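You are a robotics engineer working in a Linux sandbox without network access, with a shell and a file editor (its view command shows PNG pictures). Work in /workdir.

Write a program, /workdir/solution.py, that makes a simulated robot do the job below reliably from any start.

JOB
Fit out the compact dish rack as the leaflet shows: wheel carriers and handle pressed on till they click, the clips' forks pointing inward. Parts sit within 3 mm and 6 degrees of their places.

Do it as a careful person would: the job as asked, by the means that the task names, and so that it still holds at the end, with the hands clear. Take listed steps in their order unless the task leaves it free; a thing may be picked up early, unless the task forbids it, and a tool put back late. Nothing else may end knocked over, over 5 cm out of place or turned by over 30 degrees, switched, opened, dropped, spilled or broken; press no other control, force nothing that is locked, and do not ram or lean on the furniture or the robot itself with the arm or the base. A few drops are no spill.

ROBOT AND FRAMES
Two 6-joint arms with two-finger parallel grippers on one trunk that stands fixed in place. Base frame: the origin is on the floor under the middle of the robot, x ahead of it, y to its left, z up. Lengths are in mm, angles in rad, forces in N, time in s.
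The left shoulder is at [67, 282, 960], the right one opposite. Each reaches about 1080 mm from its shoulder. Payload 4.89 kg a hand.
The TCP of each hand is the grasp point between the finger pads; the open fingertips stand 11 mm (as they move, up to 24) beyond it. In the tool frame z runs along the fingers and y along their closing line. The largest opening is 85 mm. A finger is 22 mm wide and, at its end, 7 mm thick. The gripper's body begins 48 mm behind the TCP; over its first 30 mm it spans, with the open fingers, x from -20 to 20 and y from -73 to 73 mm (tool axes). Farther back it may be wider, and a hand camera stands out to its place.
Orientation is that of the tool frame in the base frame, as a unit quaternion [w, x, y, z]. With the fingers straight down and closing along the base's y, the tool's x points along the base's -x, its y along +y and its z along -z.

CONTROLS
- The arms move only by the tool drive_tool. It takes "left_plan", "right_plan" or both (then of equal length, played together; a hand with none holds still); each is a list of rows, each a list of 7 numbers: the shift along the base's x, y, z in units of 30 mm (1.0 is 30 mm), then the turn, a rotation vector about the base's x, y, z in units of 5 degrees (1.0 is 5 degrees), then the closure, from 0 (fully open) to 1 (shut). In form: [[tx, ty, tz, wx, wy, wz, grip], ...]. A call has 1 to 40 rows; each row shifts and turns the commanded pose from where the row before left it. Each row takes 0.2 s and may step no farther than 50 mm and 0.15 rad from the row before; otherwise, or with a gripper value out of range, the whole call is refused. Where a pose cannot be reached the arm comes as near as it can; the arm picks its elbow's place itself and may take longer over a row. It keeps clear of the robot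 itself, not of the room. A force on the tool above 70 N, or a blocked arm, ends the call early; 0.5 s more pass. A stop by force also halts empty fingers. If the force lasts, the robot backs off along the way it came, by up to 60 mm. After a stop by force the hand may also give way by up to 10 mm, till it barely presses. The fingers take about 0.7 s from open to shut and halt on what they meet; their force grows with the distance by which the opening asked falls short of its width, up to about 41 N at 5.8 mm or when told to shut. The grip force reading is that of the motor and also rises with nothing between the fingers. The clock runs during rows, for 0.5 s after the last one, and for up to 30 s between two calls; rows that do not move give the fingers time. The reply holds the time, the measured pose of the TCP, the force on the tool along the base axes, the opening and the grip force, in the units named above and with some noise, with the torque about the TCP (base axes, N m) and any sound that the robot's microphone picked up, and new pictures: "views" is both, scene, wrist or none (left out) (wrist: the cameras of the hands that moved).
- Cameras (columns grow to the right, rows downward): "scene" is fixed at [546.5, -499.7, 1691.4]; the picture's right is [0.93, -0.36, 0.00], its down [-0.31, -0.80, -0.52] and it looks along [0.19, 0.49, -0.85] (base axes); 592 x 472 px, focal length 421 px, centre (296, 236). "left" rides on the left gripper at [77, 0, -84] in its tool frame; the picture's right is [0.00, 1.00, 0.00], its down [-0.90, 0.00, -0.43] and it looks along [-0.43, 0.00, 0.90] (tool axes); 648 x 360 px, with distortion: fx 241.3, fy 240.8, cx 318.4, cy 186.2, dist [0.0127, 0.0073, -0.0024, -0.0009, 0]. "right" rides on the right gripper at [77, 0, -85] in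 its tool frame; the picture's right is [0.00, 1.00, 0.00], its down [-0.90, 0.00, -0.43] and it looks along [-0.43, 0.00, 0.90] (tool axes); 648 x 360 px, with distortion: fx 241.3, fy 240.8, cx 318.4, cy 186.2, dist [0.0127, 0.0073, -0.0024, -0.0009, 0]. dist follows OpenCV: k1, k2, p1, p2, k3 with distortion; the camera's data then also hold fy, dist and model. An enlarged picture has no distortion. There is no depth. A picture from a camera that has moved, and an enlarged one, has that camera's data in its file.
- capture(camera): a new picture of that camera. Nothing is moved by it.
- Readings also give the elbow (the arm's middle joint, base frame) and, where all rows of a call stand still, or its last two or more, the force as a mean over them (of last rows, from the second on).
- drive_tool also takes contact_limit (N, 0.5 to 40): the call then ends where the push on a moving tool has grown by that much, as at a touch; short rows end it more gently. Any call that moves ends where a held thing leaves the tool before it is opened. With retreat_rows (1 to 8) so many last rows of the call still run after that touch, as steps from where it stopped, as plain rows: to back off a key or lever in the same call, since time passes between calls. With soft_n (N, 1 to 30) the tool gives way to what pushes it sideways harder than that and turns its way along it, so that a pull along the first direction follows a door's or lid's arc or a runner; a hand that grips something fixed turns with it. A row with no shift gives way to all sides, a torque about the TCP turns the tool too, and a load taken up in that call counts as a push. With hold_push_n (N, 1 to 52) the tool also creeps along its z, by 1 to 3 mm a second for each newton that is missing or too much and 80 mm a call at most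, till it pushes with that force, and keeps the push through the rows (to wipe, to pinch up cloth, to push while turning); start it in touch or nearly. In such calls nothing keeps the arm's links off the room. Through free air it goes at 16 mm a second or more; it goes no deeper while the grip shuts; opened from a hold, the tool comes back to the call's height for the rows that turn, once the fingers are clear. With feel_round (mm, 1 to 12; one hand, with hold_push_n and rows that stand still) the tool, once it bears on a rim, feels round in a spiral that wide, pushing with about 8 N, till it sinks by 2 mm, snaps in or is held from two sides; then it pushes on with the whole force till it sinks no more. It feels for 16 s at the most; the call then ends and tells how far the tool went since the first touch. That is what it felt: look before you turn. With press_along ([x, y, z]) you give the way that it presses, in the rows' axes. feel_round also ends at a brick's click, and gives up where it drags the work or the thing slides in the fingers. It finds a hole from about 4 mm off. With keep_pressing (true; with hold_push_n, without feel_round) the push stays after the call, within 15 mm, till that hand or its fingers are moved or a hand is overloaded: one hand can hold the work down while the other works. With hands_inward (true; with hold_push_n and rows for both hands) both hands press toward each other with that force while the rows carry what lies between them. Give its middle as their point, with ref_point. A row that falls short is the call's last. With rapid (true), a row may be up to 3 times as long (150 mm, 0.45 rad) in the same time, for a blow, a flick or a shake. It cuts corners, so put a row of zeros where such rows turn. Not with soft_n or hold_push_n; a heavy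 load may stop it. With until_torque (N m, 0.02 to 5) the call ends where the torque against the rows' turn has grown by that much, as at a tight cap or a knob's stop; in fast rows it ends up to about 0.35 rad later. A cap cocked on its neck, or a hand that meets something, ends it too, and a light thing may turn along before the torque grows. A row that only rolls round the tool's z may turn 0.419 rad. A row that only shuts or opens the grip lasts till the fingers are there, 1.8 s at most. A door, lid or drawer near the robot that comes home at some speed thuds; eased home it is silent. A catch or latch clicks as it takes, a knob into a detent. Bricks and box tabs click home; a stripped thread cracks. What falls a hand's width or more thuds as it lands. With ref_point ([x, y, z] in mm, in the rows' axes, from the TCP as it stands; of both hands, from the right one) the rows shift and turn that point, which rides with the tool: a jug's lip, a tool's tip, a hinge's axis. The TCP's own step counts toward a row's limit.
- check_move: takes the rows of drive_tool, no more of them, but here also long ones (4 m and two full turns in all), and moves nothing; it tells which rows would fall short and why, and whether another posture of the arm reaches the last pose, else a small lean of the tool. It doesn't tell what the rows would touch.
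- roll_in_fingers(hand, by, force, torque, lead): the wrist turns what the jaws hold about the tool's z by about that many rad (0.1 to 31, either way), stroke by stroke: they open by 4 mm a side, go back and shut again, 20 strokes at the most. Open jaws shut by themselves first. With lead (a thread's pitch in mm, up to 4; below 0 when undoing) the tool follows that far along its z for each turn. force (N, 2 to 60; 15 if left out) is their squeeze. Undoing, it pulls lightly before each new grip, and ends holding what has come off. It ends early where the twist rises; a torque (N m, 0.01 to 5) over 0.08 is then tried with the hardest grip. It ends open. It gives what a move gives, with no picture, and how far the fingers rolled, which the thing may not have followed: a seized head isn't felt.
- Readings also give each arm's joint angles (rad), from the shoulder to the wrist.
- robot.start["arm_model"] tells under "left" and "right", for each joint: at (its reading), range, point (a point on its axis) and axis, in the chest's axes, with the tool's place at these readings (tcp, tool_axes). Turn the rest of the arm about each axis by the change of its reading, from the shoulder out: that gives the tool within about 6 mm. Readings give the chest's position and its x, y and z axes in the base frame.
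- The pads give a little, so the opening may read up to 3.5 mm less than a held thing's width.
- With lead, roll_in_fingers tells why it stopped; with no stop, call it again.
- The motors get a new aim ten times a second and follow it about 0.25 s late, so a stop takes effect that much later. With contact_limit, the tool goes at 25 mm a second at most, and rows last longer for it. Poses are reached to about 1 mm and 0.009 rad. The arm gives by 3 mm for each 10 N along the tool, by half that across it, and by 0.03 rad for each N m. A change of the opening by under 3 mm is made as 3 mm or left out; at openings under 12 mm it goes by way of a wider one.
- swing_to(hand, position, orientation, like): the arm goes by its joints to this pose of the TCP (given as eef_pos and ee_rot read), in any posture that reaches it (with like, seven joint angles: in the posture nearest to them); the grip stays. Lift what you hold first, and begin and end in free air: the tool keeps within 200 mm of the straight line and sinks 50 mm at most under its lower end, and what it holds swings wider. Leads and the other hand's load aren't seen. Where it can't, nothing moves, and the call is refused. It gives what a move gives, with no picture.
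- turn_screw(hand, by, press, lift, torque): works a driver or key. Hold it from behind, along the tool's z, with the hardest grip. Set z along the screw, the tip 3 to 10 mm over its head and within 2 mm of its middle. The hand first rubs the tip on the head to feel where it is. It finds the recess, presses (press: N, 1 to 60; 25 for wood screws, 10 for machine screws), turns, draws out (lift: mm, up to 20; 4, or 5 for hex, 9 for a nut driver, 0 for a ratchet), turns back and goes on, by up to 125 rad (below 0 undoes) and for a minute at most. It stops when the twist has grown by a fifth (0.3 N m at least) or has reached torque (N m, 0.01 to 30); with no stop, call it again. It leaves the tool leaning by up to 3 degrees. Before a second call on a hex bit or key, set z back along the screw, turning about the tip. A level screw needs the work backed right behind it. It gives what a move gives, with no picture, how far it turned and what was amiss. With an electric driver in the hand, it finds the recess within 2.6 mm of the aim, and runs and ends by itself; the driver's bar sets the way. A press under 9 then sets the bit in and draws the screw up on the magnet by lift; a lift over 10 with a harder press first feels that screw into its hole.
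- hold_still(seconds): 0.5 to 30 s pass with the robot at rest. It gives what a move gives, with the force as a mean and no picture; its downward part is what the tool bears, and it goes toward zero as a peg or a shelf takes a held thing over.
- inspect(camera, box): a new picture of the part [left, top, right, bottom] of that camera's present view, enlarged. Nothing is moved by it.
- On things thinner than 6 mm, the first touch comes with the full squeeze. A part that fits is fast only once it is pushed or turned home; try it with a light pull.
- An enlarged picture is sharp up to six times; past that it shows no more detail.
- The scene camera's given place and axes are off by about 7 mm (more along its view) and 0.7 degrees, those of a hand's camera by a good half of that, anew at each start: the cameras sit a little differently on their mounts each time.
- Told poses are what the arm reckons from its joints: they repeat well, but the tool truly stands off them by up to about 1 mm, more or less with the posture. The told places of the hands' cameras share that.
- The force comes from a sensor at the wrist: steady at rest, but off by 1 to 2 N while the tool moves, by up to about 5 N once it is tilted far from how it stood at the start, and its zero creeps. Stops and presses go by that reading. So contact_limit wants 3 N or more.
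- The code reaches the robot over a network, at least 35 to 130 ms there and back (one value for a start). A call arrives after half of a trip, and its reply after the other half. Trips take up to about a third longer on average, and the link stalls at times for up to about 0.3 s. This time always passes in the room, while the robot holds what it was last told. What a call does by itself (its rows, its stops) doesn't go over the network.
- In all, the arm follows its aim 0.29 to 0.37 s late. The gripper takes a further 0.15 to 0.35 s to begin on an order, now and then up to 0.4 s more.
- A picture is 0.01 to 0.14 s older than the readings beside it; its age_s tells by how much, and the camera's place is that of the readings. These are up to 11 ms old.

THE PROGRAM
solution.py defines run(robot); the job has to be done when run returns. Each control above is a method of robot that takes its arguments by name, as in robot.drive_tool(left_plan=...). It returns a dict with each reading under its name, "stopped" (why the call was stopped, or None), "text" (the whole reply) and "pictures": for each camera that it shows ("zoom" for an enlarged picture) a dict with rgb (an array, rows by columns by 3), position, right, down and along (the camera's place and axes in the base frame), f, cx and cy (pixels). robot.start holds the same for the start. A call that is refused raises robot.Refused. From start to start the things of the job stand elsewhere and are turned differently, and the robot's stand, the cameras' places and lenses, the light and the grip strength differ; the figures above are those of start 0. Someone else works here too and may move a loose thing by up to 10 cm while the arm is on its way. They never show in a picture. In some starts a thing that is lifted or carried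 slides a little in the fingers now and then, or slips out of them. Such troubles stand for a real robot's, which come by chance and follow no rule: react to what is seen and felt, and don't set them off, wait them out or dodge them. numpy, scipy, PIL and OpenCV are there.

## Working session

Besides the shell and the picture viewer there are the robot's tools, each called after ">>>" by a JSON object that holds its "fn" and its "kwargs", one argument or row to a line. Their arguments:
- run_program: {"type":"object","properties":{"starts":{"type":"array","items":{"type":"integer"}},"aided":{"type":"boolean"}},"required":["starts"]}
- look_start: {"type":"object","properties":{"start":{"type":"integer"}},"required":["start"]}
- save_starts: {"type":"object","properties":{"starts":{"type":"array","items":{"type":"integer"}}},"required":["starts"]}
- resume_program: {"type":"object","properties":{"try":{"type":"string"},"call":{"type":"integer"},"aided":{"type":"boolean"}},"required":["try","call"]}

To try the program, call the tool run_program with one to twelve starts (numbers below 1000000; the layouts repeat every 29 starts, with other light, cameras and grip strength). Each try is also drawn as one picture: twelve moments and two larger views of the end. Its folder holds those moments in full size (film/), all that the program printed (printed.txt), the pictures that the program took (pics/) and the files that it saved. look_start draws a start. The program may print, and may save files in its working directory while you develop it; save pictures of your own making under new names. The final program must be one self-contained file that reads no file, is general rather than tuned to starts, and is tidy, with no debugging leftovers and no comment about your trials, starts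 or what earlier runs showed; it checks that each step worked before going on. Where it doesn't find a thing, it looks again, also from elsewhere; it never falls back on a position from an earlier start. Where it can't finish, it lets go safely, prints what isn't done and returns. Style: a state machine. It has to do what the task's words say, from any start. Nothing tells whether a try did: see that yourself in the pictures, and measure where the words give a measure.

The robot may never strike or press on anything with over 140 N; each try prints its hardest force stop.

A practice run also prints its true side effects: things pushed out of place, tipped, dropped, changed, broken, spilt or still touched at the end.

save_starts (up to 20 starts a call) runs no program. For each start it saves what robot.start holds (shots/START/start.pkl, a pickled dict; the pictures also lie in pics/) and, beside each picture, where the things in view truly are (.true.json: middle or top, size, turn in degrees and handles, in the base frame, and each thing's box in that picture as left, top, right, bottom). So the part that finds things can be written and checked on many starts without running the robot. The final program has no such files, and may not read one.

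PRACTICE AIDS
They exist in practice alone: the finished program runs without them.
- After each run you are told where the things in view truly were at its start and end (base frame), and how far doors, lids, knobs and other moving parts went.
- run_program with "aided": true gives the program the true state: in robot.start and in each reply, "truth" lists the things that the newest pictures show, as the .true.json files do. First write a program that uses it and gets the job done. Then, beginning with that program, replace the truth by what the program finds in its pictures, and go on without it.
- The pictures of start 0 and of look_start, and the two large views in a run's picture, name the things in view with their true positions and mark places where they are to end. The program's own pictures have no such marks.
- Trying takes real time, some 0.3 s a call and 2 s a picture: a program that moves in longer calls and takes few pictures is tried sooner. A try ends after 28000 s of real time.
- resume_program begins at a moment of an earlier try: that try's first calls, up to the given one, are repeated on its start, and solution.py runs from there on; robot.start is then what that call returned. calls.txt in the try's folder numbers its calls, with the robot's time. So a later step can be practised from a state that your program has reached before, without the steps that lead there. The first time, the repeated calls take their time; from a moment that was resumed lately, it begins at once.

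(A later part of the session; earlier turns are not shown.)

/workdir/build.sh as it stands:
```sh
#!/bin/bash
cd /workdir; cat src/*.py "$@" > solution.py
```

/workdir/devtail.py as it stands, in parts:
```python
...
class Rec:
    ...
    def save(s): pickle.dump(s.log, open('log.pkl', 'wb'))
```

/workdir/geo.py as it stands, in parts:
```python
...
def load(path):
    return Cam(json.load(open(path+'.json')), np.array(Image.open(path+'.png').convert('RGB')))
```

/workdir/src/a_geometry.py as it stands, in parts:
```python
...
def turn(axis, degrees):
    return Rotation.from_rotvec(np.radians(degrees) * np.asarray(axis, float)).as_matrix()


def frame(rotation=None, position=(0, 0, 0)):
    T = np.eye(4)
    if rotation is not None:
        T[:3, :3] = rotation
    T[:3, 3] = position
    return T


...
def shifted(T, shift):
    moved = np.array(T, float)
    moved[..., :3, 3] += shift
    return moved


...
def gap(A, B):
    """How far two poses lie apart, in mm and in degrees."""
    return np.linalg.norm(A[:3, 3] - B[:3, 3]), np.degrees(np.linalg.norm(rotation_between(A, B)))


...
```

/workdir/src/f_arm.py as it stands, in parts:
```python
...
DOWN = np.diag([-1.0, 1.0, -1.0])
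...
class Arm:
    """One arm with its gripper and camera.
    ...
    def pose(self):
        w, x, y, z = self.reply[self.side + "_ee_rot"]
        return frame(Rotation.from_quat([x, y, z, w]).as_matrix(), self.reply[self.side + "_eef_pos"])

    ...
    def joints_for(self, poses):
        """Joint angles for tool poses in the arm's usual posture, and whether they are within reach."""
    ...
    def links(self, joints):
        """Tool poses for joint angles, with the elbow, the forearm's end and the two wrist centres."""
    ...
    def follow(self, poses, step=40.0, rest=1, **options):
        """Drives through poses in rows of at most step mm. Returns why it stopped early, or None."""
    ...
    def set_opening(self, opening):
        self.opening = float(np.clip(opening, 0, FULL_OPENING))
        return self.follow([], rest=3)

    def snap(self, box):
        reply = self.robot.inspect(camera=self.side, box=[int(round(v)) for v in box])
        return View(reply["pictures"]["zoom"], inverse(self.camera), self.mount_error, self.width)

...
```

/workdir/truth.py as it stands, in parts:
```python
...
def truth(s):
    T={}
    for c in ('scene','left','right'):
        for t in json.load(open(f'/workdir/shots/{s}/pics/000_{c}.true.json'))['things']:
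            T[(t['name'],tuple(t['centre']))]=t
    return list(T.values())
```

```bash
cd /workdir && cat src/d_view.py src/f_arm.py devtail.py e2.py truth.py
```

```text
# ---------------------------------------------------------------- fitting outlines to pictures

# Rough warmth, (red - blue) / grey, and brightness of each surface: they tell which way an edge runs.
TINTS = {"table": (0.65, 0.3), "wood": (0.42, 0.6), "white": (0.08, 0.85), "wire": (0.02, 0.52),
         "steel": (0.05, 0.45), "grey": (0.0, 0.38), "dark": (0.0, 0.17), "black": (0.05, 0.05),
         "blue": (-1.2, 0.2)}


class View:
    """A picture without distortion, and the pose of the camera that took it."""

    def __init__(self, picture, tool_in_camera, mount_error, width):
        axes = np.array([picture["right"], picture["down"], picture["along"]], float).T
        self.told = frame(Rotation.from_matrix(axes).as_matrix(), picture["position"])
        self.pose = self.told @ mount_error
        self.tool = self.told @ tool_in_camera
        self.fingers = Body(finger_shape(width), self.tool)
        self.focal = float(picture["f"])
        self.centre = np.array([picture["cx"], picture["cy"]], float) - 0.5
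        self.rgb = cv2.GaussianBlur(np.array(picture["rgb"][..., :3], np.float32), (0, 0), 0.7) + 5.0
        self.size = np.array(self.rgb.shape[1::-1])

    @property
    def eye(self):
        return self.pose[:3, 3]

    def project(self, points):
        q = (np.asarray(points, float) - self.eye) @ self.pose[:3, :3]
        depth = np.maximum(q[..., 2], 1.0)
        return self.focal * q[..., :2] / depth[..., None] + self.centre, depth

    def holds(self, pixels, border=0):
        return np.all((pixels >= border) & (pixels <= self.size - 1 - border), axis=-1)

    def silhouette(self, bodies, grow=0.0):
        """Mask of the pixels that the bodies, grown by so many mm, cover."""
        mask = np.zeros(self.size[::-1], np.uint8)
        for body in bodies:
            for solid in body.solids:
                pixels, depth = self.project(apply(body.pose, solid.corners))
                if depth.min() > 5:
                    hull = cv2.convexHull(np.clip(pixels, -9000, 9000).round().astype(np.int32))
                    cv2.fillConvexPoly(mask, hull, 1)
                    width = int(2 * (solid.radius + grow) * self.focal / depth.mean())
                    cv2.polylines(mask, [hull], True, 1, min(max(width, 1), 200))
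        return mask > 0


def outline(view, body, scenery):
    """Visible points on the outlines of a body's solids: place, outward normal, expected contrast."""
    found = []
    for index, solid in enumerate(body.solids):
        corners = apply(body.pose, solid.corners)
        pixels, depth = view.project(corners)
        if not solid.traced or depth.min() < 15:
            continue
        hull = cv2.convexHull(pixels.astype(np.float32), returnPoints=False).ravel()
        ends = np.roll(hull, -1)
        spacing = np.clip(2.5 * view.focal / depth.mean(), 4.0, 8.0)
        counts = np.minimum(np.linalg.norm(pixels[ends] - pixels[hull], axis=1) / spacing + 0.7, 300).astype(int)
        edge = np.repeat(np.arange(len(hull)), counts)
        share = (np.arange(len(edge)) - (np.cumsum(counts) - counts)[edge] + 0.5) / counts[edge]
        along = corners[ends[edge]] - corners[hull[edge]]
        points = corners[hull[edge]] + along * share[:, None]
        normals = unit(np.cross(along, points - view.eye))
        found.append(np.column_stack([points + solid.radius * normals, normals, np.full(len(edge), index)]))
    found = np.concatenate(found or [np.zeros((0, 7))])
    found = found[view.holds(view.project(found[:, :3])[0], 4)]
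    points, normals, owner = found[:, :3], found[:, 3:6], found[:, 6].astype(int)
    distance = np.linalg.norm(points - view.eye, axis=1)
    step = np.maximum(0.7, 1.2 * distance / view.focal)[:, None]
    inner, inner_owner = first_hit(body, view.eye, unit(points - 0.3 * normals - view.eye))
    seen = (inner_owner == owner) | (inner > distance - 0.5)
    behind, backdrop = np.full(len(points), np.inf), np.tile(TINTS["table"], (len(points), 1))
    outer_rays = unit(points + step * normals - view.eye)
    for other in [body, *scenery]:
        hit, which = first_hit(other, view.eye, outer_rays)
        nearer = hit < behind
        behind[nearer] = hit[nearer]
        backdrop[nearer] = np.array([TINTS[s.tint] for s in other.solids])[which[nearer]]
    contrast = backdrop - np.array([TINTS[s.tint] for s in body.solids])[owner]
    seen &= behind > distance - np.where(np.abs(contrast[:, 0]) > 0.2, 1.5, -0.8)
    seen &= np.abs(contrast).max(axis=1) > 0.2
    return points[seen], normals[seen], contrast[seen]


def find_edges(view, points, normals, contrast, reach):
    """Searches across each outline point for an edge of the expected sense, up to reach mm away."""
    pixels, depth = view.project(points)
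    across = unit(view.project(points + 0.1 * normals)[0] - pixels)
    scale = view.focal / depth
    span = int(np.clip(np.ceil(reach * np.median(scale)), 3, 70))
    steps = np.arange(-span - 2, span + 3)
    line = pixels[:, None] + steps[:, None] * across[:, None]
    sideways = (across[:, ::-1] * (1, -1))[:, None]
    rgb = np.mean([cv2.remap(view.rgb, (line + offset * sideways).astype(np.float32), None, cv2.INTER_LINEAR,
                             borderMode=cv2.BORDER_REPLICATE) for offset in (-1.5, 0, 1.5)], axis=0)
    grey = rgb.mean(axis=2)
    warmth = (rgb[..., 0] - rgb[..., 2]) / grey
    slope = np.linalg.norm(rgb[:, 3:-1] - rgb[:, 1:-3], axis=2) / grey.mean(axis=1, keepdims=True)
    warmer = (warmth[:, 4:] - warmth[:, :-4]) * np.sign(contrast[:, :1])
    brighter = np.log(grey[:, 4:] / grey[:, :-4]) * np.sign(contrast[:, 1:])
    agrees = np.where(np.abs(contrast[:, :1]) > 0.2,
                      ramp(warmer / np.sqrt(np.abs(contrast[:, :1]) + 1e-6), 0.02, 0.2), ramp(brighter, 0.03, 0.3))
    steps = steps[2:-2]
    peak = np.zeros(slope.shape, bool)
    peak[:, 1:-1] = (slope[:, 1:-1] >= slope[:, 2:]) & (slope[:, 1:-1] > slope[:, :-2])
    merit = peak * agrees * np.minimum(slope, 0.15 + 0.2 * slope) * np.exp(-0.5 * (steps / (0.6 * span)) ** 2)
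    rows, best = np.arange(len(points)), np.clip(merit.argmax(axis=1), 1, len(steps) - 2)
    before, at, after = slope[rows, best - 1], slope[rows, best], slope[rows, best + 1]
    offset = steps[best] + np.clip(0.5 * (before - after) / np.minimum(before - 2 * at + after, -1e-6), -0.5, 0.5)
    trust = agrees[rows, best] * ramp(at, 0.03, 0.12) * (merit.max(axis=1) > 0)
    return pixels + offset[:, None] * across, across, trust, scale


Term = namedtuple("Term", "view solids pose_of scenery")
Fit = namedtuple("Fit", "values support count")


def fit_outlines(terms, spread, reaches):
    """Finds the values that best lay each term's solids, at pose_of(values), on its picture's edges.

    The values start at zero and are expected within spread. Support is the share of the
    outline that then has an edge on it.
    """
    spread = np.asarray(spread, float)
    values, nudges = np.zeros(len(spread)), np.diag(1e-3 * spread)
    support = count = 0
    for reach in reaches:
        rows = []
        for view, solids, pose_of, scenery in terms:
            pose = pose_of(values)
            points, normals, contrast = outline(view, Body(solids, pose), scenery)
            if len(points):
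                edges, across, trust, scale = find_edges(view, points, normals, contrast, reach)
                local = apply(inverse(pose), points)
                misses = np.array([((view.project(apply(pose_of(values + nudge), local))[0] - edges) * across).sum(1)
                                   for nudge in [0, *nudges]]) / scale
                rows.append(np.column_stack([misses[0], trust, scale, (misses[1:] - misses[0]).T * 1e3]))
        if not rows:
            return Fit(values, 0.0, 0)
        rows = np.concatenate(rows)
        miss, trust, scale, slopes = rows[:, 0], rows[:, 1], rows[:, 2], rows[:, 3:]
        noise = 0.25 + 0.7 / scale
        step = np.zeros(len(spread))
        for softness in (0.5, 0.35, 0.25, 0.25):
            weight = trust / noise ** 2 / (1 + ((miss + slopes @ step) / (softness * reach + 0.4 / scale)) ** 2) ** 2 / 4
            normal = slopes.T @ (slopes * weight[:, None]) + np.eye(len(spread))
            step = -np.linalg.solve(normal, slopes.T @ (weight * miss) + values / spread)
        values = values + step * spread
        on_edge = np.abs(miss + slopes @ step) < 0.35 + 0.9 / scale
        support, count = float(np.mean(on_edge * ramp(trust, 0.05, 0.4))), len(miss)
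    return Fit(values, support, count)


def fit_pose(views, body, scenery, spread, reaches, axes=np.eye(3)):
    """Refines a body's pose; spread holds its likely shifts and turns along the given axes."""
    corners = apply(body.pose, corners_of(body.solids))
    centre = (corners.min(axis=0) + corners.max(axis=0)) / 2

    def pose_of(values):
        return twist(np.r_[axes @ values[:3], axes @ values[3:]], centre) @ body.pose

    fit = fit_outlines([Term(v, body.solids, pose_of, [v.fingers, *scenery]) for v in views], spread, reaches)
    return pose_of(fit.values), fit


# ---------------------------------------------------------------- arms

UPPER_ARM, FOREARM, WRIST_OFFSET, WRIST_AHEAD, WRIST_TO_TCP = 425.0, 392.1, 134.0, 100.0, 242.0
FULL_OPENING = 85.0
CAMERA_AXES = np.array([[0, 1, 0], [-0.9026, 0, -0.4305], [-0.4305, 0, 0.9026]]).T
DOWN = np.diag([-1.0, 1.0, -1.0])
FRAME_SIZE = np.array([648.0, 360.0])


class Mishap(Exception):
    """A step didn't work out."""


class Arm:
    """One arm with its gripper and camera.

    Joints are given as: azimuth, shoulder, elbow, wrist pitch, wrist lean and roll.
    """

    def __init__(self, robot, side):
        self.robot, self.side, self.reply = robot, side, robot.start
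        self.inward = -1.0 if side == "left" else 1.0
        self.base = np.add(robot.start["chest position"], robot.start["arm_model"][side]["point"][0])
        self.aim = self.pose
        self.opening = FULL_OPENING
        picture = robot.start["pictures"][side]
        self.lens = picture["f"], np.array([picture["cx"], picture["cy"]])
        self.camera = frame(Rotation.from_matrix(CAMERA_AXES).as_matrix(),
                            apply(inverse(self.pose), picture["position"]))
        self.mount_error = np.eye(4)

    @property
    def pose(self):
        w, x, y, z = self.reply[self.side + "_ee_rot"]
        return frame(Rotation.from_quat([x, y, z, w]).as_matrix(), self.reply[self.side + "_eef_pos"])

    @property
    def width(self):
        return float(self.reply[self.side + "_width"])

    @property
    def force(self):
        return np.array(self.reply[self.side + "_wrist_force"], float)

    def joints_for(self, poses):
        """Joint angles for tool poses in the arm's usual posture, and whether they are within reach."""
        poses = np.asarray(poses)
        tool_x, tool_z = poses[..., :3, 0], poses[..., :3, 2]
        wrist = poses[..., :3, 3] - WRIST_TO_TCP * tool_z - self.base
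        radius = np.maximum(np.hypot(wrist[..., 0], wrist[..., 1]), WRIST_OFFSET)
        azimuth = np.arctan2(wrist[..., 1], wrist[..., 0]) - self.inward * np.arcsin(WRIST_OFFSET / radius)
        ahead = np.stack([np.cos(azimuth), np.sin(azimuth), 0 * azimuth], axis=-1)
        left = np.cross(Z, ahead)
        link = unit(np.cross(tool_z, left))
        inner = wrist - WRIST_AHEAD * link
        out, up = (inner * ahead).sum(-1), inner[..., 2]
        cosine = (out ** 2 + up ** 2 - UPPER_ARM ** 2 - FOREARM ** 2) / (2 * UPPER_ARM * FOREARM)
        elbow = np.arccos(np.clip(cosine, -1, 1))
        shoulder = np.arctan2(out, up) - np.arctan2(FOREARM * np.sin(elbow), UPPER_ARM + FOREARM * np.cos(elbow))
        pitch = np.arctan2(link[..., 2], (link * ahead).sum(-1))
        lean = np.arcsin(np.clip((tool_z * left).sum(-1), -1, 1))
        roll = np.arctan2((np.cross(link, tool_x) * tool_z).sum(-1), -(link * tool_x).sum(-1))
        within = (elbow > 0.16) & (elbow < 2.6) & (np.abs(roll) < 2.98) & (np.abs(lean) < 1.15) & (np.abs(pitch) < 1.3)
        return np.stack([azimuth, shoulder, elbow, pitch, lean, roll], axis=-1), within

    def links(self, joints):
        """Tool poses for joint angles, with the elbow, the forearm's end and the two wrist centres."""
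        azimuth, shoulder, elbow, pitch, lean, roll = np.moveaxis(np.asarray(joints, float)[..., None], -2, 0)
        ahead = np.cos(azimuth) * X + np.sin(azimuth) * Y
        left = np.cross(Z, ahead)
        bend = self.base + UPPER_ARM * (np.sin(shoulder) * ahead + np.cos(shoulder) * Z)
        end = bend + FOREARM * (np.sin(shoulder + elbow) * ahead + np.cos(shoulder + elbow) * Z)
        inner = end + self.inward * WRIST_OFFSET * left
        link = np.cos(pitch) * ahead + np.sin(pitch) * Z
        outer = inner + WRIST_AHEAD * link
        tool_z = np.cos(lean) * np.cross(left, link) + np.sin(lean) * left
        tool_x = -np.cos(roll) * link + np.sin(roll) * np.cross(tool_z, link)
        poses = np.zeros(tool_z.shape[:-1] + (4, 4))
        poses[..., :3, :] = np.stack([tool_x, np.cross(tool_z, tool_x), tool_z, outer + WRIST_TO_TCP * tool_z], axis=-1)
        poses[..., 3, 3] = 1
        return poses, (bend, end, inner, outer)

    def follow(self, poses, step=40.0, rest=1, **options):
        """Drives through poses in rows of at most step mm. Returns why it stopped early, or None."""
        rows, last = [], self.aim
        for pose in poses:
            shift, rotation = pose[:3, 3] - last[:3, 3], rotation_between(last, pose)
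            count = int(max(1, np.ceil(np.linalg.norm(shift) / step), np.ceil(np.linalg.norm(rotation) / 0.14)))
            rows += [[*(shift / 30 / count), *(np.degrees(rotation) / 5 / count)]] * count
            last = pose
        rows += [[0.0] * 6] * rest
        closure = 1 - self.opening / FULL_OPENING
        for first in range(0, len(rows), 40):
            plan = [[float(v) for v in (*row, closure)] for row in rows[first:first + 40]]
            self.reply = self.robot.drive_tool(**{self.side + "_plan": plan}, **options)
            if self.reply["stopped"]:
                self.aim = self.pose
                return str(self.reply["stopped"])
        self.aim = last
        return None

    def set_opening(self, opening):
        self.opening = float(np.clip(opening, 0, FULL_OPENING))
        return self.follow([], rest=3)

    def snap(self, box):
        reply = self.robot.inspect(camera=self.side, box=[int(round(v)) for v in box])
        return View(reply["pictures"]["zoom"], inverse(self.camera), self.mount_error, self.width)

    def look_at(self, points, margin=8.0):
        """An enlarged picture that just holds the points."""
        focal, centre = self.lens
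        q = apply(inverse(self.pose @ self.camera @ self.mount_error), points)
        pixels = np.clip(focal * q[:, :2] / np.maximum(q[:, 2:], 10) + centre, 0, FRAME_SIZE)
        low, high = pixels.min(axis=0) - margin, pixels.max(axis=0) + margin
        size = FRAME_SIZE * np.clip(((high - low) / FRAME_SIZE).max(), 1 / 6, 1)
        low = np.clip((low + high - size) / 2, 0, FRAME_SIZE - size)
        return self.snap([*low, *(low + size)])


import pickle
np.set_printoptions(precision=2, suppress=True, linewidth=200)
class Rec:
    def __init__(s, robot):
        s._r = robot; s.start = robot.start; s.Refused = robot.Refused; s.log = [('start', {}, dict(robot.start))]
    def __getattr__(s, n):
        f = getattr(s._r, n)
        def g(**kw):
            r = f(**kw); s.log.append((n, kw, dict(r))); return r
        return g
    def save(s): pickle.dump(s.log, open('log.pkl', 'wb'))
def run(robot):
    robot=Rec(robot)
    arms=[Arm(robot,s) for s in ('left','right')]
    def go(a,T):
        q0=a.joints_for(a.aim)[0]; q1,ok=a.joints_for(T)
        n=int(max(2,np.abs(q1-q0).max()/.1,gap(a.aim,T)[0]/35))+1
        st=a.follow(a.links(np.linspace(q0,q1,n)[1:])[0])
        if st or not ok or gap(a.pose,T)[0]>1.5: print(a.side,ok,st,gap(a.pose,T),q1,a.reply[a.side+'_joint angles'])
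    park=lambda a: go(a,frame(turn(Z,-25*a.inward)@DOWN,(430,-560*a.inward,1080)))
    park(arms[1])
    for a in arms:
        s=-a.inward
        for x,y,z,yaw in ((700,45+330*s,1090,0),(860,45+300*s,1080,0),(790,45+70*s,1050,0),(735,45+75*s,1030,-75*s),(700,45-20*s,1020,55*s)):
            go(a,frame(turn(Z,yaw)@DOWN,(x,y,z)))
            a.snap([124,10,524,232])
            if x==700 and yaw==0: a.snap([80,90,566,360])
        park(a)
    robot.save()
import json,glob
def truth(s):
    T={}
    for c in ('scene','left','right'):
        for t in json.load(open(f'/workdir/shots/{s}/pics/000_{c}.true.json'))['things']:
            T[(t['name'],tuple(t['centre']))]=t
    return list(T.values())
```

```bash
cd /workdir && cat sheet.py && ls runs runs/008_start0 runs/008_start0/pics && python3 -c "
from truth import truth
for t in truth(1): print(t)
" && python3 sheet.py /tmp/s.png 3 0.8 runs/008_start1/pics/*zoom*.png
```

```text
import glob, numpy as np
from PIL import Image, ImageDraw
def sheet(files,out,cols,scale=1,gain=1.5):
    w,h=int(648*scale),int(360*scale)
    W=Image.new('RGB',(w*cols,h*((len(files)+cols-1)//cols)))
    for j,f in enumerate(files):
        a=np.array(Image.open(f).convert('RGB')).astype(float)
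        im=Image.fromarray((255*(a/255)**(1/gain)).astype('uint8')); im.thumbnail((w,h),Image.LANCZOS)
        ImageDraw.Draw(im).text((3,3),f.split('/')[-1][:-4],fill=(255,255,0))
        W.paste(im,(w*(j%cols),h*(j//cols)))
    W.save(out)
if __name__=='__main__':
    import sys
    sheet(sys.argv[4:],sys.argv[1],int(sys.argv[2]),float(sys.argv[3]))
runs:
002_start1
003_start0
004_start0
005_start0
006_start0
007_start0
008_start0
008_start1
008_start2
008_start3
008_start4
008_start5
008_start6
008_start7
008_start8
008_start9

runs/008_start0:
calls.txt
film
film.png
log.pkl
pics
printed.txt
solution.py

runs/008_start0/pics:
000_left.json
000_left.png
000_right.json
000_right.png
000_scene.json
000_scene.png
004_zoom.json
004_zoom.png
005_zoom.json
005_zoom.png
007_zoom.json
007_zoom.png
010_zoom.json
010_zoom.png
012_zoom.json
012_zoom.png
015_zoom.json
015_zoom.png
019_zoom.json
019_zoom.png
020_zoom.json
020_zoom.png
023_zoom.json
023_zoom.png
025_zoom.json
025_zoom.png
028_zoom.json
028_zoom.png
031_zoom.json
031_zoom.png
{'name': 'tine row', 'centre': [746.0, 308.0, 772.0], 'size': [24.0, 186.0, 64.0], 'yaw': 0.0, 'tilt': 0, 'foot_top_z': [740.0, 804.0], 'box': [527, 227, 655, 257]}
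{'name': 'tine row', 'centre': [803.0, 349.0, 772.0], 'size': [24.0, 186.0, 64.0], 'yaw': -4.0, 'tilt': 0, 'foot_top_z': [740.0, 804.0], 'box': [537, 247, 658, 281]}
{'name': 'tine row', 'centre': [864.0, 324.0, 772.0], 'size': [24.0, 186.0, 64.0], 'yaw': -1.0, 'tilt': 0, 'foot_top_z': [740.0, 804.0], 'box': [516, 270, 626, 302]}
{'name': 'tine row', 'centre': [909.0, 304.0, 772.0], 'size': [24.0, 186.0, 64.0], 'yaw': 0.0, 'tilt': 0, 'foot_top_z': [740.0, 804.0], 'box': [501, 284, 604, 317]}
{'name': 'tine row', 'centre': [1048.0, 313.0, 772.0], 'size': [24.0, 186.0, 64.0], 'yaw': -136.0, 'tilt': 0, 'foot_top_z': [740.0, 804.0], 'box': [544, 311, 568, 325]}
{'name': 'narrow cutlery basket', 'centre': [917.0, -392.0, 777.0], 'size': [58.0, 190.0, 75.0], 'yaw': -85.0, 'tilt': 0, 'foot_top_z': [740.0, 815.0], 'box': [217, 261, 266, 351]}
{'name': 'basket divider', 'centre': [918.0, -239.0, 791.0], 'size': [51.0, 6.0, 92.0], 'yaw': 4.0, 'tilt': 2, 'foot_top_z': [745.0, 837.0], 'box': [306, 293, 313, 336]}
{'name': 'basket divider', 'centre': [920.0, -279.0, 791.0], 'size': [51.0, 6.0, 92.0], 'yaw': 4.0, 'tilt': 2, 'foot_top_z': [745.0, 837.0], 'box': [286, 294, 295, 338]}
{'name': 'basket divider', 'centre': [923.0, -316.0, 791.0], 'size': [51.0, 6.0, 92.0], 'yaw': 4.0, 'tilt': 2, 'foot_top_z': [745.0, 837.0], 'box': [270, 295, 278, 339]}
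{'name': 'stem glass clip', 'centre': [671.0, -358.0, 749.0], 'size': [20.0, 60.0, 18.0], 'yaw': -161.0, 'tilt': 0, 'foot_top_z': [740.0, 758.0], 'box': [228, 194, 263, 216]}
{'name': 'stem glass clip', 'centre': [725.0, -427.0, 749.0], 'size': [20.0, 60.0, 18.0], 'yaw': -111.0, 'tilt': 0, 'foot_top_z': [740.0, 758.0], 'box': [206, 213, 224, 240]}
{'name': 'wheel carrier', 'centre': [671.0, -237.0, 750.0], 'size': [20.0, 101.0, 46.0], 'yaw': 176.0, 'tilt': 90, 'foot_top_z': [740.0, 760.0], 'box': [282, 191, 336, 217]}
{'name': 'wheel carrier', 'centre': [748.0, -292.0, 763.0], 'size': [20.0, 101.0, 46.0], 'yaw': 17.0, 'tilt': 0, 'foot_top_z': [740.0, 786.0], 'box': [258, 227, 308, 254]}
{'name': 'wheel carrier', 'centre': [801.0, -268.0, 763.0], 'size': [20.0, 101.0, 46.0], 'yaw': -5.0, 'tilt': 0, 'foot_top_z': [740.0, 786.0], 'box': [272, 252, 320, 274]}
{'name': 'wheel carrier', 'centre': [851.0, -263.0, 763.0], 'size': [20.0, 101.0, 46.0], 'yaw': 0.0, 'tilt': 0, 'foot_top_z': [740.0, 786.0], 'box': [276, 269, 322, 291]}
{'name': 'rack handle', 'centre': [708.0, 284.0, 754.0], 'size': [110.0, 18.0, 28.0], 'yaw': -90.0, 'tilt': 0, 'foot_top_z': [740.0, 768.0], 'box': [543, 212, 621, 228]}
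```

View /tmp/s.png

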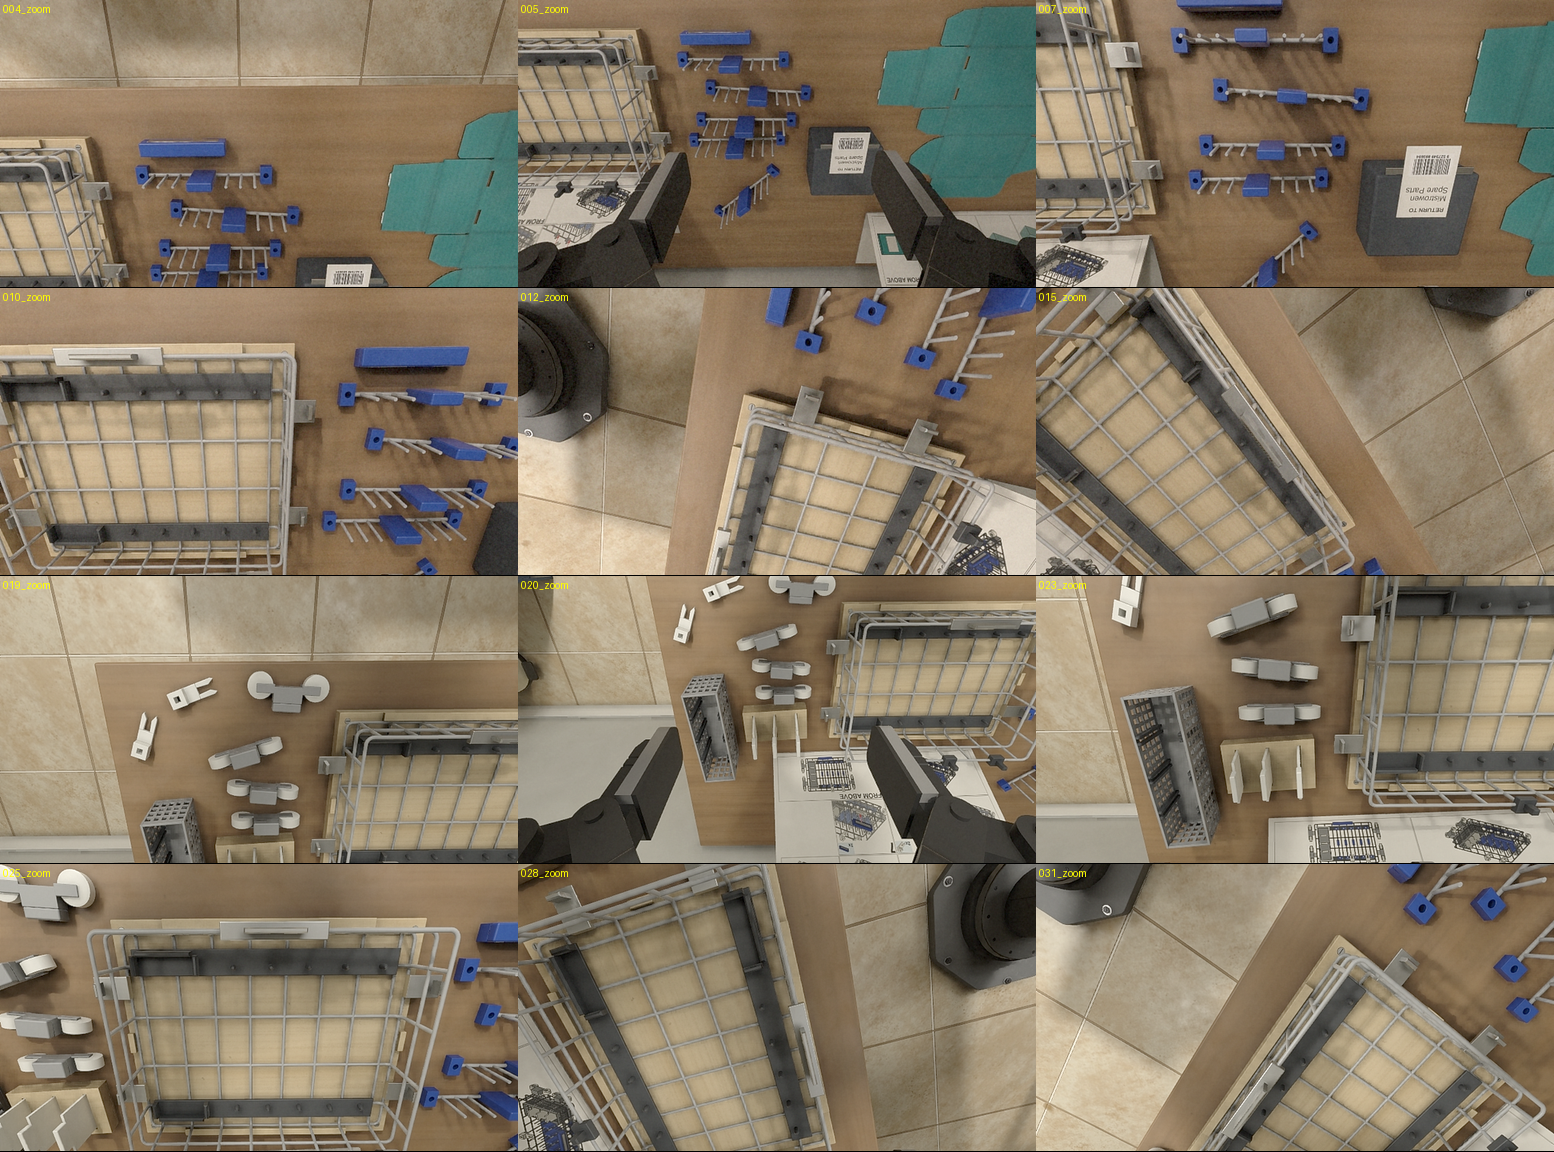

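```bash
cd /workdir && python3 -c "
from truth import truth
for t in truth(0): print(t['name'],t['centre'],t['yaw'],t['tilt'])
import pickle
L=pickle.load(open('runs/008_start0/log.pkl','rb'))
print(L[1][2]['text'])
print([k for k in L[1][2]])
"; cat runs/008_start0/calls.txt | head -20
```

```text
tine row [704.0, 398.0, 772.0] -4.0 0
tine row [782.0, 368.0, 772.0] 165.0 0
tine row [1006.0, 211.0, 772.0] -3.0 0
tine row [882.0, 378.0, 772.0] 7.0 0
tine row [955.0, 326.0, 772.0] 179.0 0
narrow cutlery basket [921.0, -364.0, 777.0] 109.0 0
basket divider [885.0, -192.0, 791.0] 0.0 2
basket divider [885.0, -232.0, 791.0] 0.0 2
basket divider [885.0, -269.0, 791.0] 0.0 2
stem glass clip [609.0, -54.0, 749.0] 150.0 0
stem glass clip [1074.0, -176.0, 749.0] -117.0 0
wheel carrier [657.0, -219.0, 750.0] -121.0 90
wheel carrier [690.0, -354.0, 750.0] 78.0 90
wheel carrier [966.0, -50.0, 750.0] -2.0 90
wheel carrier [748.0, -226.0, 763.0] -8.0 0
rack handle [649.0, 342.0, 754.0] -101.0 0
time: 3.7
left_eef_pos: [595.4, 314.2, 1033.3]
left_ee_rot: [0.0, 0.0, 1.0, 0.0]
left_wrist_force: [-0.1, -0.1, -0.2]
left_moment: [0.01, -0.02, -0.01]
left_width: 85.2
left_gripper_force: 0.1
left_joint angles: [-0.054, 0.122, 0.0, 1.724, 1.847, 1.571, -0.054]
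left_elbow: [112.0, 416.0, 1382.1]
right_eef_pos: [429.7, -560.0, 1080.1]
right_ee_rot: [0.002, 0.214, 0.977, -0.001]
right_wrist_force: [0.4, 0.2, 0.2]
right_moment: [-0.02, 0.06, 0.01]
right_width: 85.2
right_gripper_force: 0.1
right_joint angles: [-0.709, -0.283, 0.0, 1.972, 1.695, 1.571, -0.276]
right_elbow: [-26.0, -338.0, 1367.9]
right joints allow a turn about the tool's z of: [3.316, -2.793]
chest position: [-0.0, 0.1, 960.1]
chest axes: [[1.0, -0.0001, 0.0], [0.0001, 1.0, 0.0], [0.0, 0.0, 1.0]]
['stopped', 'text', 'time', 'left_eef_pos', 'left_ee_rot', 'left_wrist_force', 'left_moment', 'left_width', 'left_gripper_force', 'left_joint angles', 'left_elbow', 'right_eef_pos', 'right_ee_rot', 'right_wrist_force', 'right_moment', 'right_width', 'right_gripper_force', 'right_joint angles', 'right_elbow', "right joints allow a turn about the tool's z of", 'chest position', 'chest axes', 'truth', 'pictures']
1 3.7 s drive_tool
2 5.4 s drive_tool
3 5.5 s inspect
4 5.6 s inspect
5 7.9 s drive_tool
6 8.0 s inspect
7 11.3 s drive_tool
8 11.4 s inspect
9 14.7 s drive_tool
10 14.8 s inspect
11 20.5 s drive_tool
12 20.6 s inspect
13 26.3 s drive_tool
14 30.0 s drive_tool
15 30.1 s inspect
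16 30.2 s inspect
17 32.6 s drive_tool
18 32.6 s inspect
19 36.0 s drive_tool
20 36.1 s inspect
```

View /workdir/start0/pics/000_scene.png

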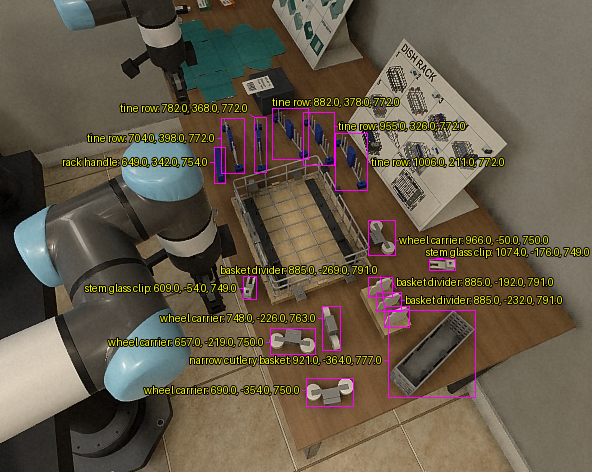

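```bash
cd /workdir && cat > e3.py <<'EOF'
def say(a,tag):
    r=a.reply
    extra=[l for l in r['text'].split('\n') if not any(l.startswith(k) for k in ('left','right_e','right_w','right_m','right_g','right_j','right j','chest','time'))]
    print(tag,'t',r['time'],'p',a.pose[:3,3],'F',a.force,'M',r[a.side+'_moment'],'w',a.width,'g',r[a.side+'_gripper_force'],'stop',r['stopped'],extra,[k for k in r if not k.startswith(('left','right','chest')) and k not in('text','time','stopped','pictures','truth')])
def go(a,T):
    q0=a.joints_for(a.aim)[0]; q1,ok=a.joints_for(T)
    n=int(max(2,np.abs(q1-q0).max()/.1,gap(a.aim,T)[0]/35))+1
    st=a.follow(a.links(np.linspace(q0,q1,n)[1:])[0])
    if st or not ok or gap(a.pose,T)[0]>1.5: print(a.side,ok,st,gap(a.pose,T),q1,a.reply[a.side+'_joint angles'])
def at(x,y,z,yaw): return frame(turn(Z,yaw)@DOWN,(x,y,z))
EOF
cat > e4.py <<'EOF'
def run(robot):
    robot=Rec(robot)
    a=Arm(robot,'right')
    a.opening=46
    go(a,at(748,-226,900,-8)); a.snap([200,100,440,330])
    a.follow([at(748,-226,830,-8)])
    a.follow([at(748,-226,795.5,-8)],contact_limit=8); say(a,'down')
    a.set_opening(0); say(a,'shut')
    a.follow([at(748,-226,900,-8)]); say(a,'lift'); a.snap([200,180,440,330])
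    go(a,at(710.6,-150,900,90))
    a.follow([at(710.6,-134.9,900,90)])
    a.follow([at(710.6,-134.9,835,90)]); say(a,'hover'); a.snap([200,180,440,330])
    for z in (826,823,820,817,814,811,808,805):
        st=a.follow([at(710.6,-134.9,z,90)],contact_limit=40,rest=2); say(a,'z%d'%z)
        if st: break
    a.follow([],rest=2); say(a,'rest')
    a.snap([200,180,440,330])
    a.set_opening(46); say(a,'open')
    a.follow([shifted(a.aim,80*Z)]); a.snap([200,100,440,330])
    robot.save()
EOF
./build.sh devtail.py e3.py e4.py
```

```text
(no output)
```

>>> {"fn": "run_program", "kwargs": {
  "starts": [0],
  "aided": true
}}

```text
start 0: the program ran to its end; ended at 33 s after 24 calls; force stops 0; side effects: none; picture: runs/009_start0/film.png
truly, at the start (base frame, mm): tine row middle [704.0, 398.0, 772.0], turned -4.0 degrees; tine row middle [782.0, 368.0, 772.0], turned 165.0 degrees; tine row middle [1006.0, 211.0, 772.0], turned -3.0 degrees; tine row middle [882.0, 378.0, 772.0], turned 7.0 degrees; tine row middle [955.0, 326.0, 772.0], turned 179.0 degrees; narrow cutlery basket middle [921.0, -364.0, 777.0], turned 109.0 degrees; basket divider middle [885.0, -192.0, 791.0], turned 0.0 degrees; basket divider middle [885.0, -232.0, 791.0], turned 0.0 degrees; basket divider middle [885.0, -269.0, 791.0], turned 0.0 degrees; stem glass clip middle [609.0, -54.0, 749.0], turned 150.0 degrees; stem glass clip middle [1074.0, -176.0, 749.0], turned -117.0 degrees; wheel carrier middle [657.0, -219.0, 750.0], turned -121.0 degrees; wheel carrier middle [690.0, -354.0, 750.0], turned 78.0 degrees; wheel carrier middle [966.0, -50.0, 750.0], turned -2.0 degrees; wheel carrier middle [748.0, -226.0, 763.0], turned -8.0 degrees; rack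 handle middle [649.0, 342.0, 754.0], turned -101.0 degrees
truly, at the end (base frame, mm): tine row middle [704.0, 398.0, 772.0], turned -4.0 degrees; tine row middle [782.0, 368.0, 772.0], turned 165.0 degrees; tine row middle [1006.0, 211.0, 772.0], turned -3.0 degrees; tine row middle [882.0, 378.0, 772.0], turned 7.0 degrees; tine row middle [955.0, 326.0, 772.0], turned 179.0 degrees; narrow cutlery basket middle [921.0, -364.0, 777.0], turned 109.0 degrees; basket divider middle [885.0, -192.0, 791.0], turned 0.0 degrees; basket divider middle [885.0, -232.0, 791.0], turned 0.0 degrees; basket divider middle [885.0, -269.0, 791.0], turned 0.0 degrees; stem glass clip middle [609.0, -54.0, 749.0], turned 150.0 degrees; stem glass clip middle [1074.0, -176.0, 749.0], turned -117.0 degrees; wheel carrier middle [657.0, -219.0, 750.0], turned -121.0 degrees; wheel carrier middle [690.0, -354.0, 750.0], turned 78.0 degrees; wheel carrier middle [966.0, -50.0, 750.0], turned -2.0 degrees; wheel carrier middle [711.0, -136.0, 779.0], turned 90.0 degrees; rack handle middle [649.0, 342.0, 754.0], turned -101.0 degrees
down t 6.8 p [ 748.2 -225.6  795.4] F [ 0.  -0.3  0.4] M [0.05, -0.01, 0.01] w 46.4 g 0.0 stop None [] []
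shut t 8.9 p [ 748.2 -225.6  795.5] F [-0.1 -0.3  0.3] M [0.04, -0.02, 0.0] w 36.0 g 41.3 stop None [] []
lift t 10.3 p [ 748.1 -225.8  899.6] F [-0.3  0.2 -1.1] M [-0.03, -0.05, 0.01] w 36.0 g 40.8 stop None [] []
hover t 16.7 p [ 710.8 -134.1  834.4] F [-0.1 -0.6  0. ] M [0.09, -0.02, 0.0] w 36.0 g 40.7 stop None [] []
z826 t 18.3 p [ 711.1 -135.2  827.2] F [-0.2 -2.9  3.6] M [-0.07, 0.0, -0.01] w 36.0 g 40.8 stop None [] []
z823 t 19.6 p [ 711.4 -135.3  824.2] F [ 0.6 -3.6  3.1] M [-0.04, -0.1, 0.01] w 36.0 g 40.8 stop None [] []
z820 t 20.9 p [ 711.3 -135.3  823. ] F [ 0.  -3.9  7.2] M [-0.11, 0.02, 0.0] w 36.0 g 40.7 stop None [] []
z817 t 22.2 p [ 711.2 -135.3  818.6] F [ 0.1 -3.9  3.5] M [-0.13, 0.0, 0.0] w 36.0 g 40.4 stop None [] []
z814 t 23.5 p [ 711.2 -135.3  817.5] F [-1.1 -4.2  7.7] M [-0.14, 0.04, 0.0] w 36.0 g 41.1 stop None [] []
z811 t 24.8 p [ 711.1 -135.2  816.6] F [-2.1 -4.5 11.6] M [-0.16, 0.08, 0.0] w 36.0 g 40.8 stop None [] []
z808 t 26.1 p [ 711.2 -135.4  815.8] F [-3.6 -5.2 16.7] M [-0.13, 0.11, -0.01] w 36.0 g 40.5 stop None [] []
z805 t 27.4 p [ 711.2 -135.3  811.9] F [-3.3 -5.5 15.6] M [-0.06, 0.08, 0.0] w 36.0 g 40.4 stop None ['heard: snap'] ['heard']
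rest t 28.5 p [ 711.2 -135.3  811.9] F [-3.2 -5.3 15.4] M [-0.08, 0.08, 0.01] w 36.0 g 40.6 stop None [] []
open t 31.1 p [ 711.2 -135.4  811.9] F [-0.6 -0.2  0.1] M [0.04, -0.1, 0.01] w 46.4 g 0.1 stop None [] []
```

```bash
cd /workdir && cat > e4.py <<'EOF'
def run(robot):
    robot=Rec(robot)
    a=Arm(robot,'right')
    a.opening=46
    go(a,at(748,-226,900,-8))
    a.follow([at(748,-226,830,-8)])
    a.follow([at(748,-226,795.5,-8)],contact_limit=8); say(a,'down')
    a.set_opening(0); say(a,'shut')
    a.follow([at(748,-226,900,-8)]); say(a,'lift')
    go(a,at(710.6,-150,900,90))
    a.follow([at(710.6,-134.9,900,90)])
    a.follow([at(710.6,-134.9,835,90)]); say(a,'hover')
    for dx,dy in [(0,d) for d in (-3,-2.2,-1.5,-1,1,1.5,2,3)]+[(d,0) for d in (-3,-2,-1.5,-1,1,1.5,2,3)]:
        T=at(711.2+dx,-135.6+dy,833,90)
        a.follow([T]); say(a,'hover %s %s'%(dx,dy))
        st=a.follow([shifted(T,-13*Z)],contact_limit=10,rest=1); say(a,'   touch')
        a.follow([shifted(a.aim,(833-a.aim[2,3])*Z)]); say(a,'   up')
    T=at(711.2+2,-135.6+2.5,833,90)
    a.follow([T]); say(a,'hover')
    st=a.follow([shifted(T,-13*Z)],contact_limit=5,rest=1); say(a,'   touch')
    a.follow([],rest=3,hold_push_n=35,feel_round=5); say(a,'feel'); print(a.reply['text'])
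    a.follow([],rest=3); say(a,'rest')
    a.set_opening(46); say(a,'open')
    a.follow([shifted(a.aim,80*Z)]);say(a,'up'); a.snap([200,100,440,330])
    robot.save()
EOF
./build.sh devtail.py e3.py e4.py
```

```text
(no output)
```

>>> {"fn": "run_program", "kwargs": {
  "starts": [0],
  "aided": true
}}

```text
start 0: the program ran to its end; ended at 86 s after 63 calls; force stops 0; side effects: none; picture: runs/010_start0/film.png
truly, at the start (base frame, mm): tine row middle [704.0, 398.0, 772.0], turned -4.0 degrees; tine row middle [782.0, 368.0, 772.0], turned 165.0 degrees; tine row middle [1006.0, 211.0, 772.0], turned -3.0 degrees; tine row middle [882.0, 378.0, 772.0], turned 7.0 degrees; tine row middle [955.0, 326.0, 772.0], turned 179.0 degrees; narrow cutlery basket middle [921.0, -364.0, 777.0], turned 109.0 degrees; basket divider middle [885.0, -192.0, 791.0], turned 0.0 degrees; basket divider middle [885.0, -232.0, 791.0], turned 0.0 degrees; basket divider middle [885.0, -269.0, 791.0], turned 0.0 degrees; stem glass clip middle [609.0, -54.0, 749.0], turned 150.0 degrees; stem glass clip middle [1074.0, -176.0, 749.0], turned -117.0 degrees; wheel carrier middle [657.0, -219.0, 750.0], turned -121.0 degrees; wheel carrier middle [690.0, -354.0, 750.0], turned 78.0 degrees; wheel carrier middle [966.0, -50.0, 750.0], turned -2.0 degrees; wheel carrier middle [748.0, -226.0, 763.0], turned -8.0 degrees; rack handle middle [649.0, 342.0, 754.0], turned -101.0 degrees
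truly, at the end (base frame, mm): tine row middle [704.0, 398.0, 772.0], turned -4.0 degrees; tine row middle [782.0, 368.0, 772.0], turned 165.0 degrees; tine row middle [1006.0, 211.0, 772.0], turned -3.0 degrees; tine row middle [882.0, 378.0, 772.0], turned 7.0 degrees; tine row middle [955.0, 326.0, 772.0], turned 179.0 degrees; narrow cutlery basket middle [921.0, -364.0, 777.0], turned 109.0 degrees; basket divider middle [885.0, -192.0, 791.0], turned 0.0 degrees; basket divider middle [885.0, -232.0, 791.0], turned 0.0 degrees; basket divider middle [885.0, -269.0, 791.0], turned 0.0 degrees; stem glass clip middle [609.0, -54.0, 749.0], turned 150.0 degrees; stem glass clip middle [1074.0, -176.0, 749.0], turned -117.0 degrees; wheel carrier middle [657.0, -219.0, 750.0], turned -121.0 degrees; wheel carrier middle [690.0, -354.0, 750.0], turned 78.0 degrees; wheel carrier middle [966.0, -50.0, 750.0], turned -2.0 degrees; wheel carrier middle [712.0, -136.0, 779.0], turned 90.0 degrees; rack handle middle [649.0, 342.0, 754.0], turned -101.0 degrees
 0.05, -0.01] w 36.0 g 41.0 stop None [] []
hover t 74.9 p [ 713.4 -133.2  833.7] F [ 0.2  0.  -0.5] M [0.0, 0.02, 0.0] w 36.0 g 41.1 stop None [] []
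   touch t 76.2 p [ 713.8 -133.1  829.4] F [0.4 0.  0.6] M [0.03, 0.03, 0.0] w 36.0 g 40.6 stop stopped in row 2 (right hand): the force on the tool changed by as much as was asked; the commanded pose now lies on the row's line, as far along as the tool got ["stopped in row 2 (right hand): the force on the tool changed by as much as was asked; the commanded pose now lies on the row's line, as far along as the tool got"] ['stopped in row 2 (right hand)']
feel t 81.8 p [ 713.  -135.8  810.2] F [-3.4  1.5  2.9] M [0.0, -0.02, 0.01] w 36.0 g 41.0 stop stopped in row 3 (right hand): it sank and bears again, or is held from two sides; the commanded pose is now the measured one ['the right tool went since the first touch: [-0.6, -2.8, -18.7]', 'heard: snap', 'stopped in row 3 (right hand): it sank and bears again, or is held from two sides; the commanded pose is now the measured one'] ['the right tool went since the first touch', 'heard', 'stopped in row 3 (right hand)']
time: 81.8
left_eef_pos: [595.3, 314.1, 1033.5]
left_ee_rot: [0.0, 0.0, 1.0, 0.0]
left_wrist_force: [-0.7, -0.2, -0.2]
left_mean force: [-0.1, -0.08, -0.39]
left_moment: [0.03, -0.1, 0.0]
left_width: 85.2
left_gripper_force: 0.0
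left_joint angles: [-0.052, 0.122, 0.0, 1.724, 1.847, 1.571, -0.054]
left_elbow: [112.0, 416.0, 1382.1]
right_eef_pos: [713.0, -135.8, 810.2]
right_ee_rot: [0.002, 0.707, -0.707, -0.003]
right_wrist_force: [-3.4, 1.5, 2.9]
right_mean force: [-1.39, -0.71, 9.79]
right_moment: [0.0, -0.02, 0.01]
right_width: 36.0
right_gripper_force: 41.0
right_joint angles: [0.22, 0.723, 0.0, 1.464, 2.178, 1.571, -1.351]
right_elbow: [332.0, -352.1, 1279.1]
right joints allow a turn about the tool's z of: [4.363, -1.571]
the right tool went since the first touch: [-0.6, -2.8, -18.7]
chest position: [-0.2, 0.2, 960.1]
chest axes: [[1.0, 0.0, 0.0002], [0.0, 1.0, -0.0001], [-0.0002, 0.0001, 1.0]]
heard: snap
stopped in row 3 (right hand): it sank and bears again, or is held from two sides; the commanded pose is now the measured one
rest t 83.1 p [ 713.  -135.9  810.2] F [-3.2  1.1  2.3] M [0.06, -0.05, 0.0] w 36.0 g 40.6 stop None [] []
open t 84.8 p [ 713.  -135.8  810.3] F [-0.1  0.1  0.2] M [0.0, -0.01, 0.0] w 46.4 g 0.0 stop None [] []
up t 86.1 p [ 713.4 -136.2  890. ] F [-0.1  0.1 -0.4] M [-0.02, -0.01, -0.03] w 46.4 g 0.0 stop None [] []
```

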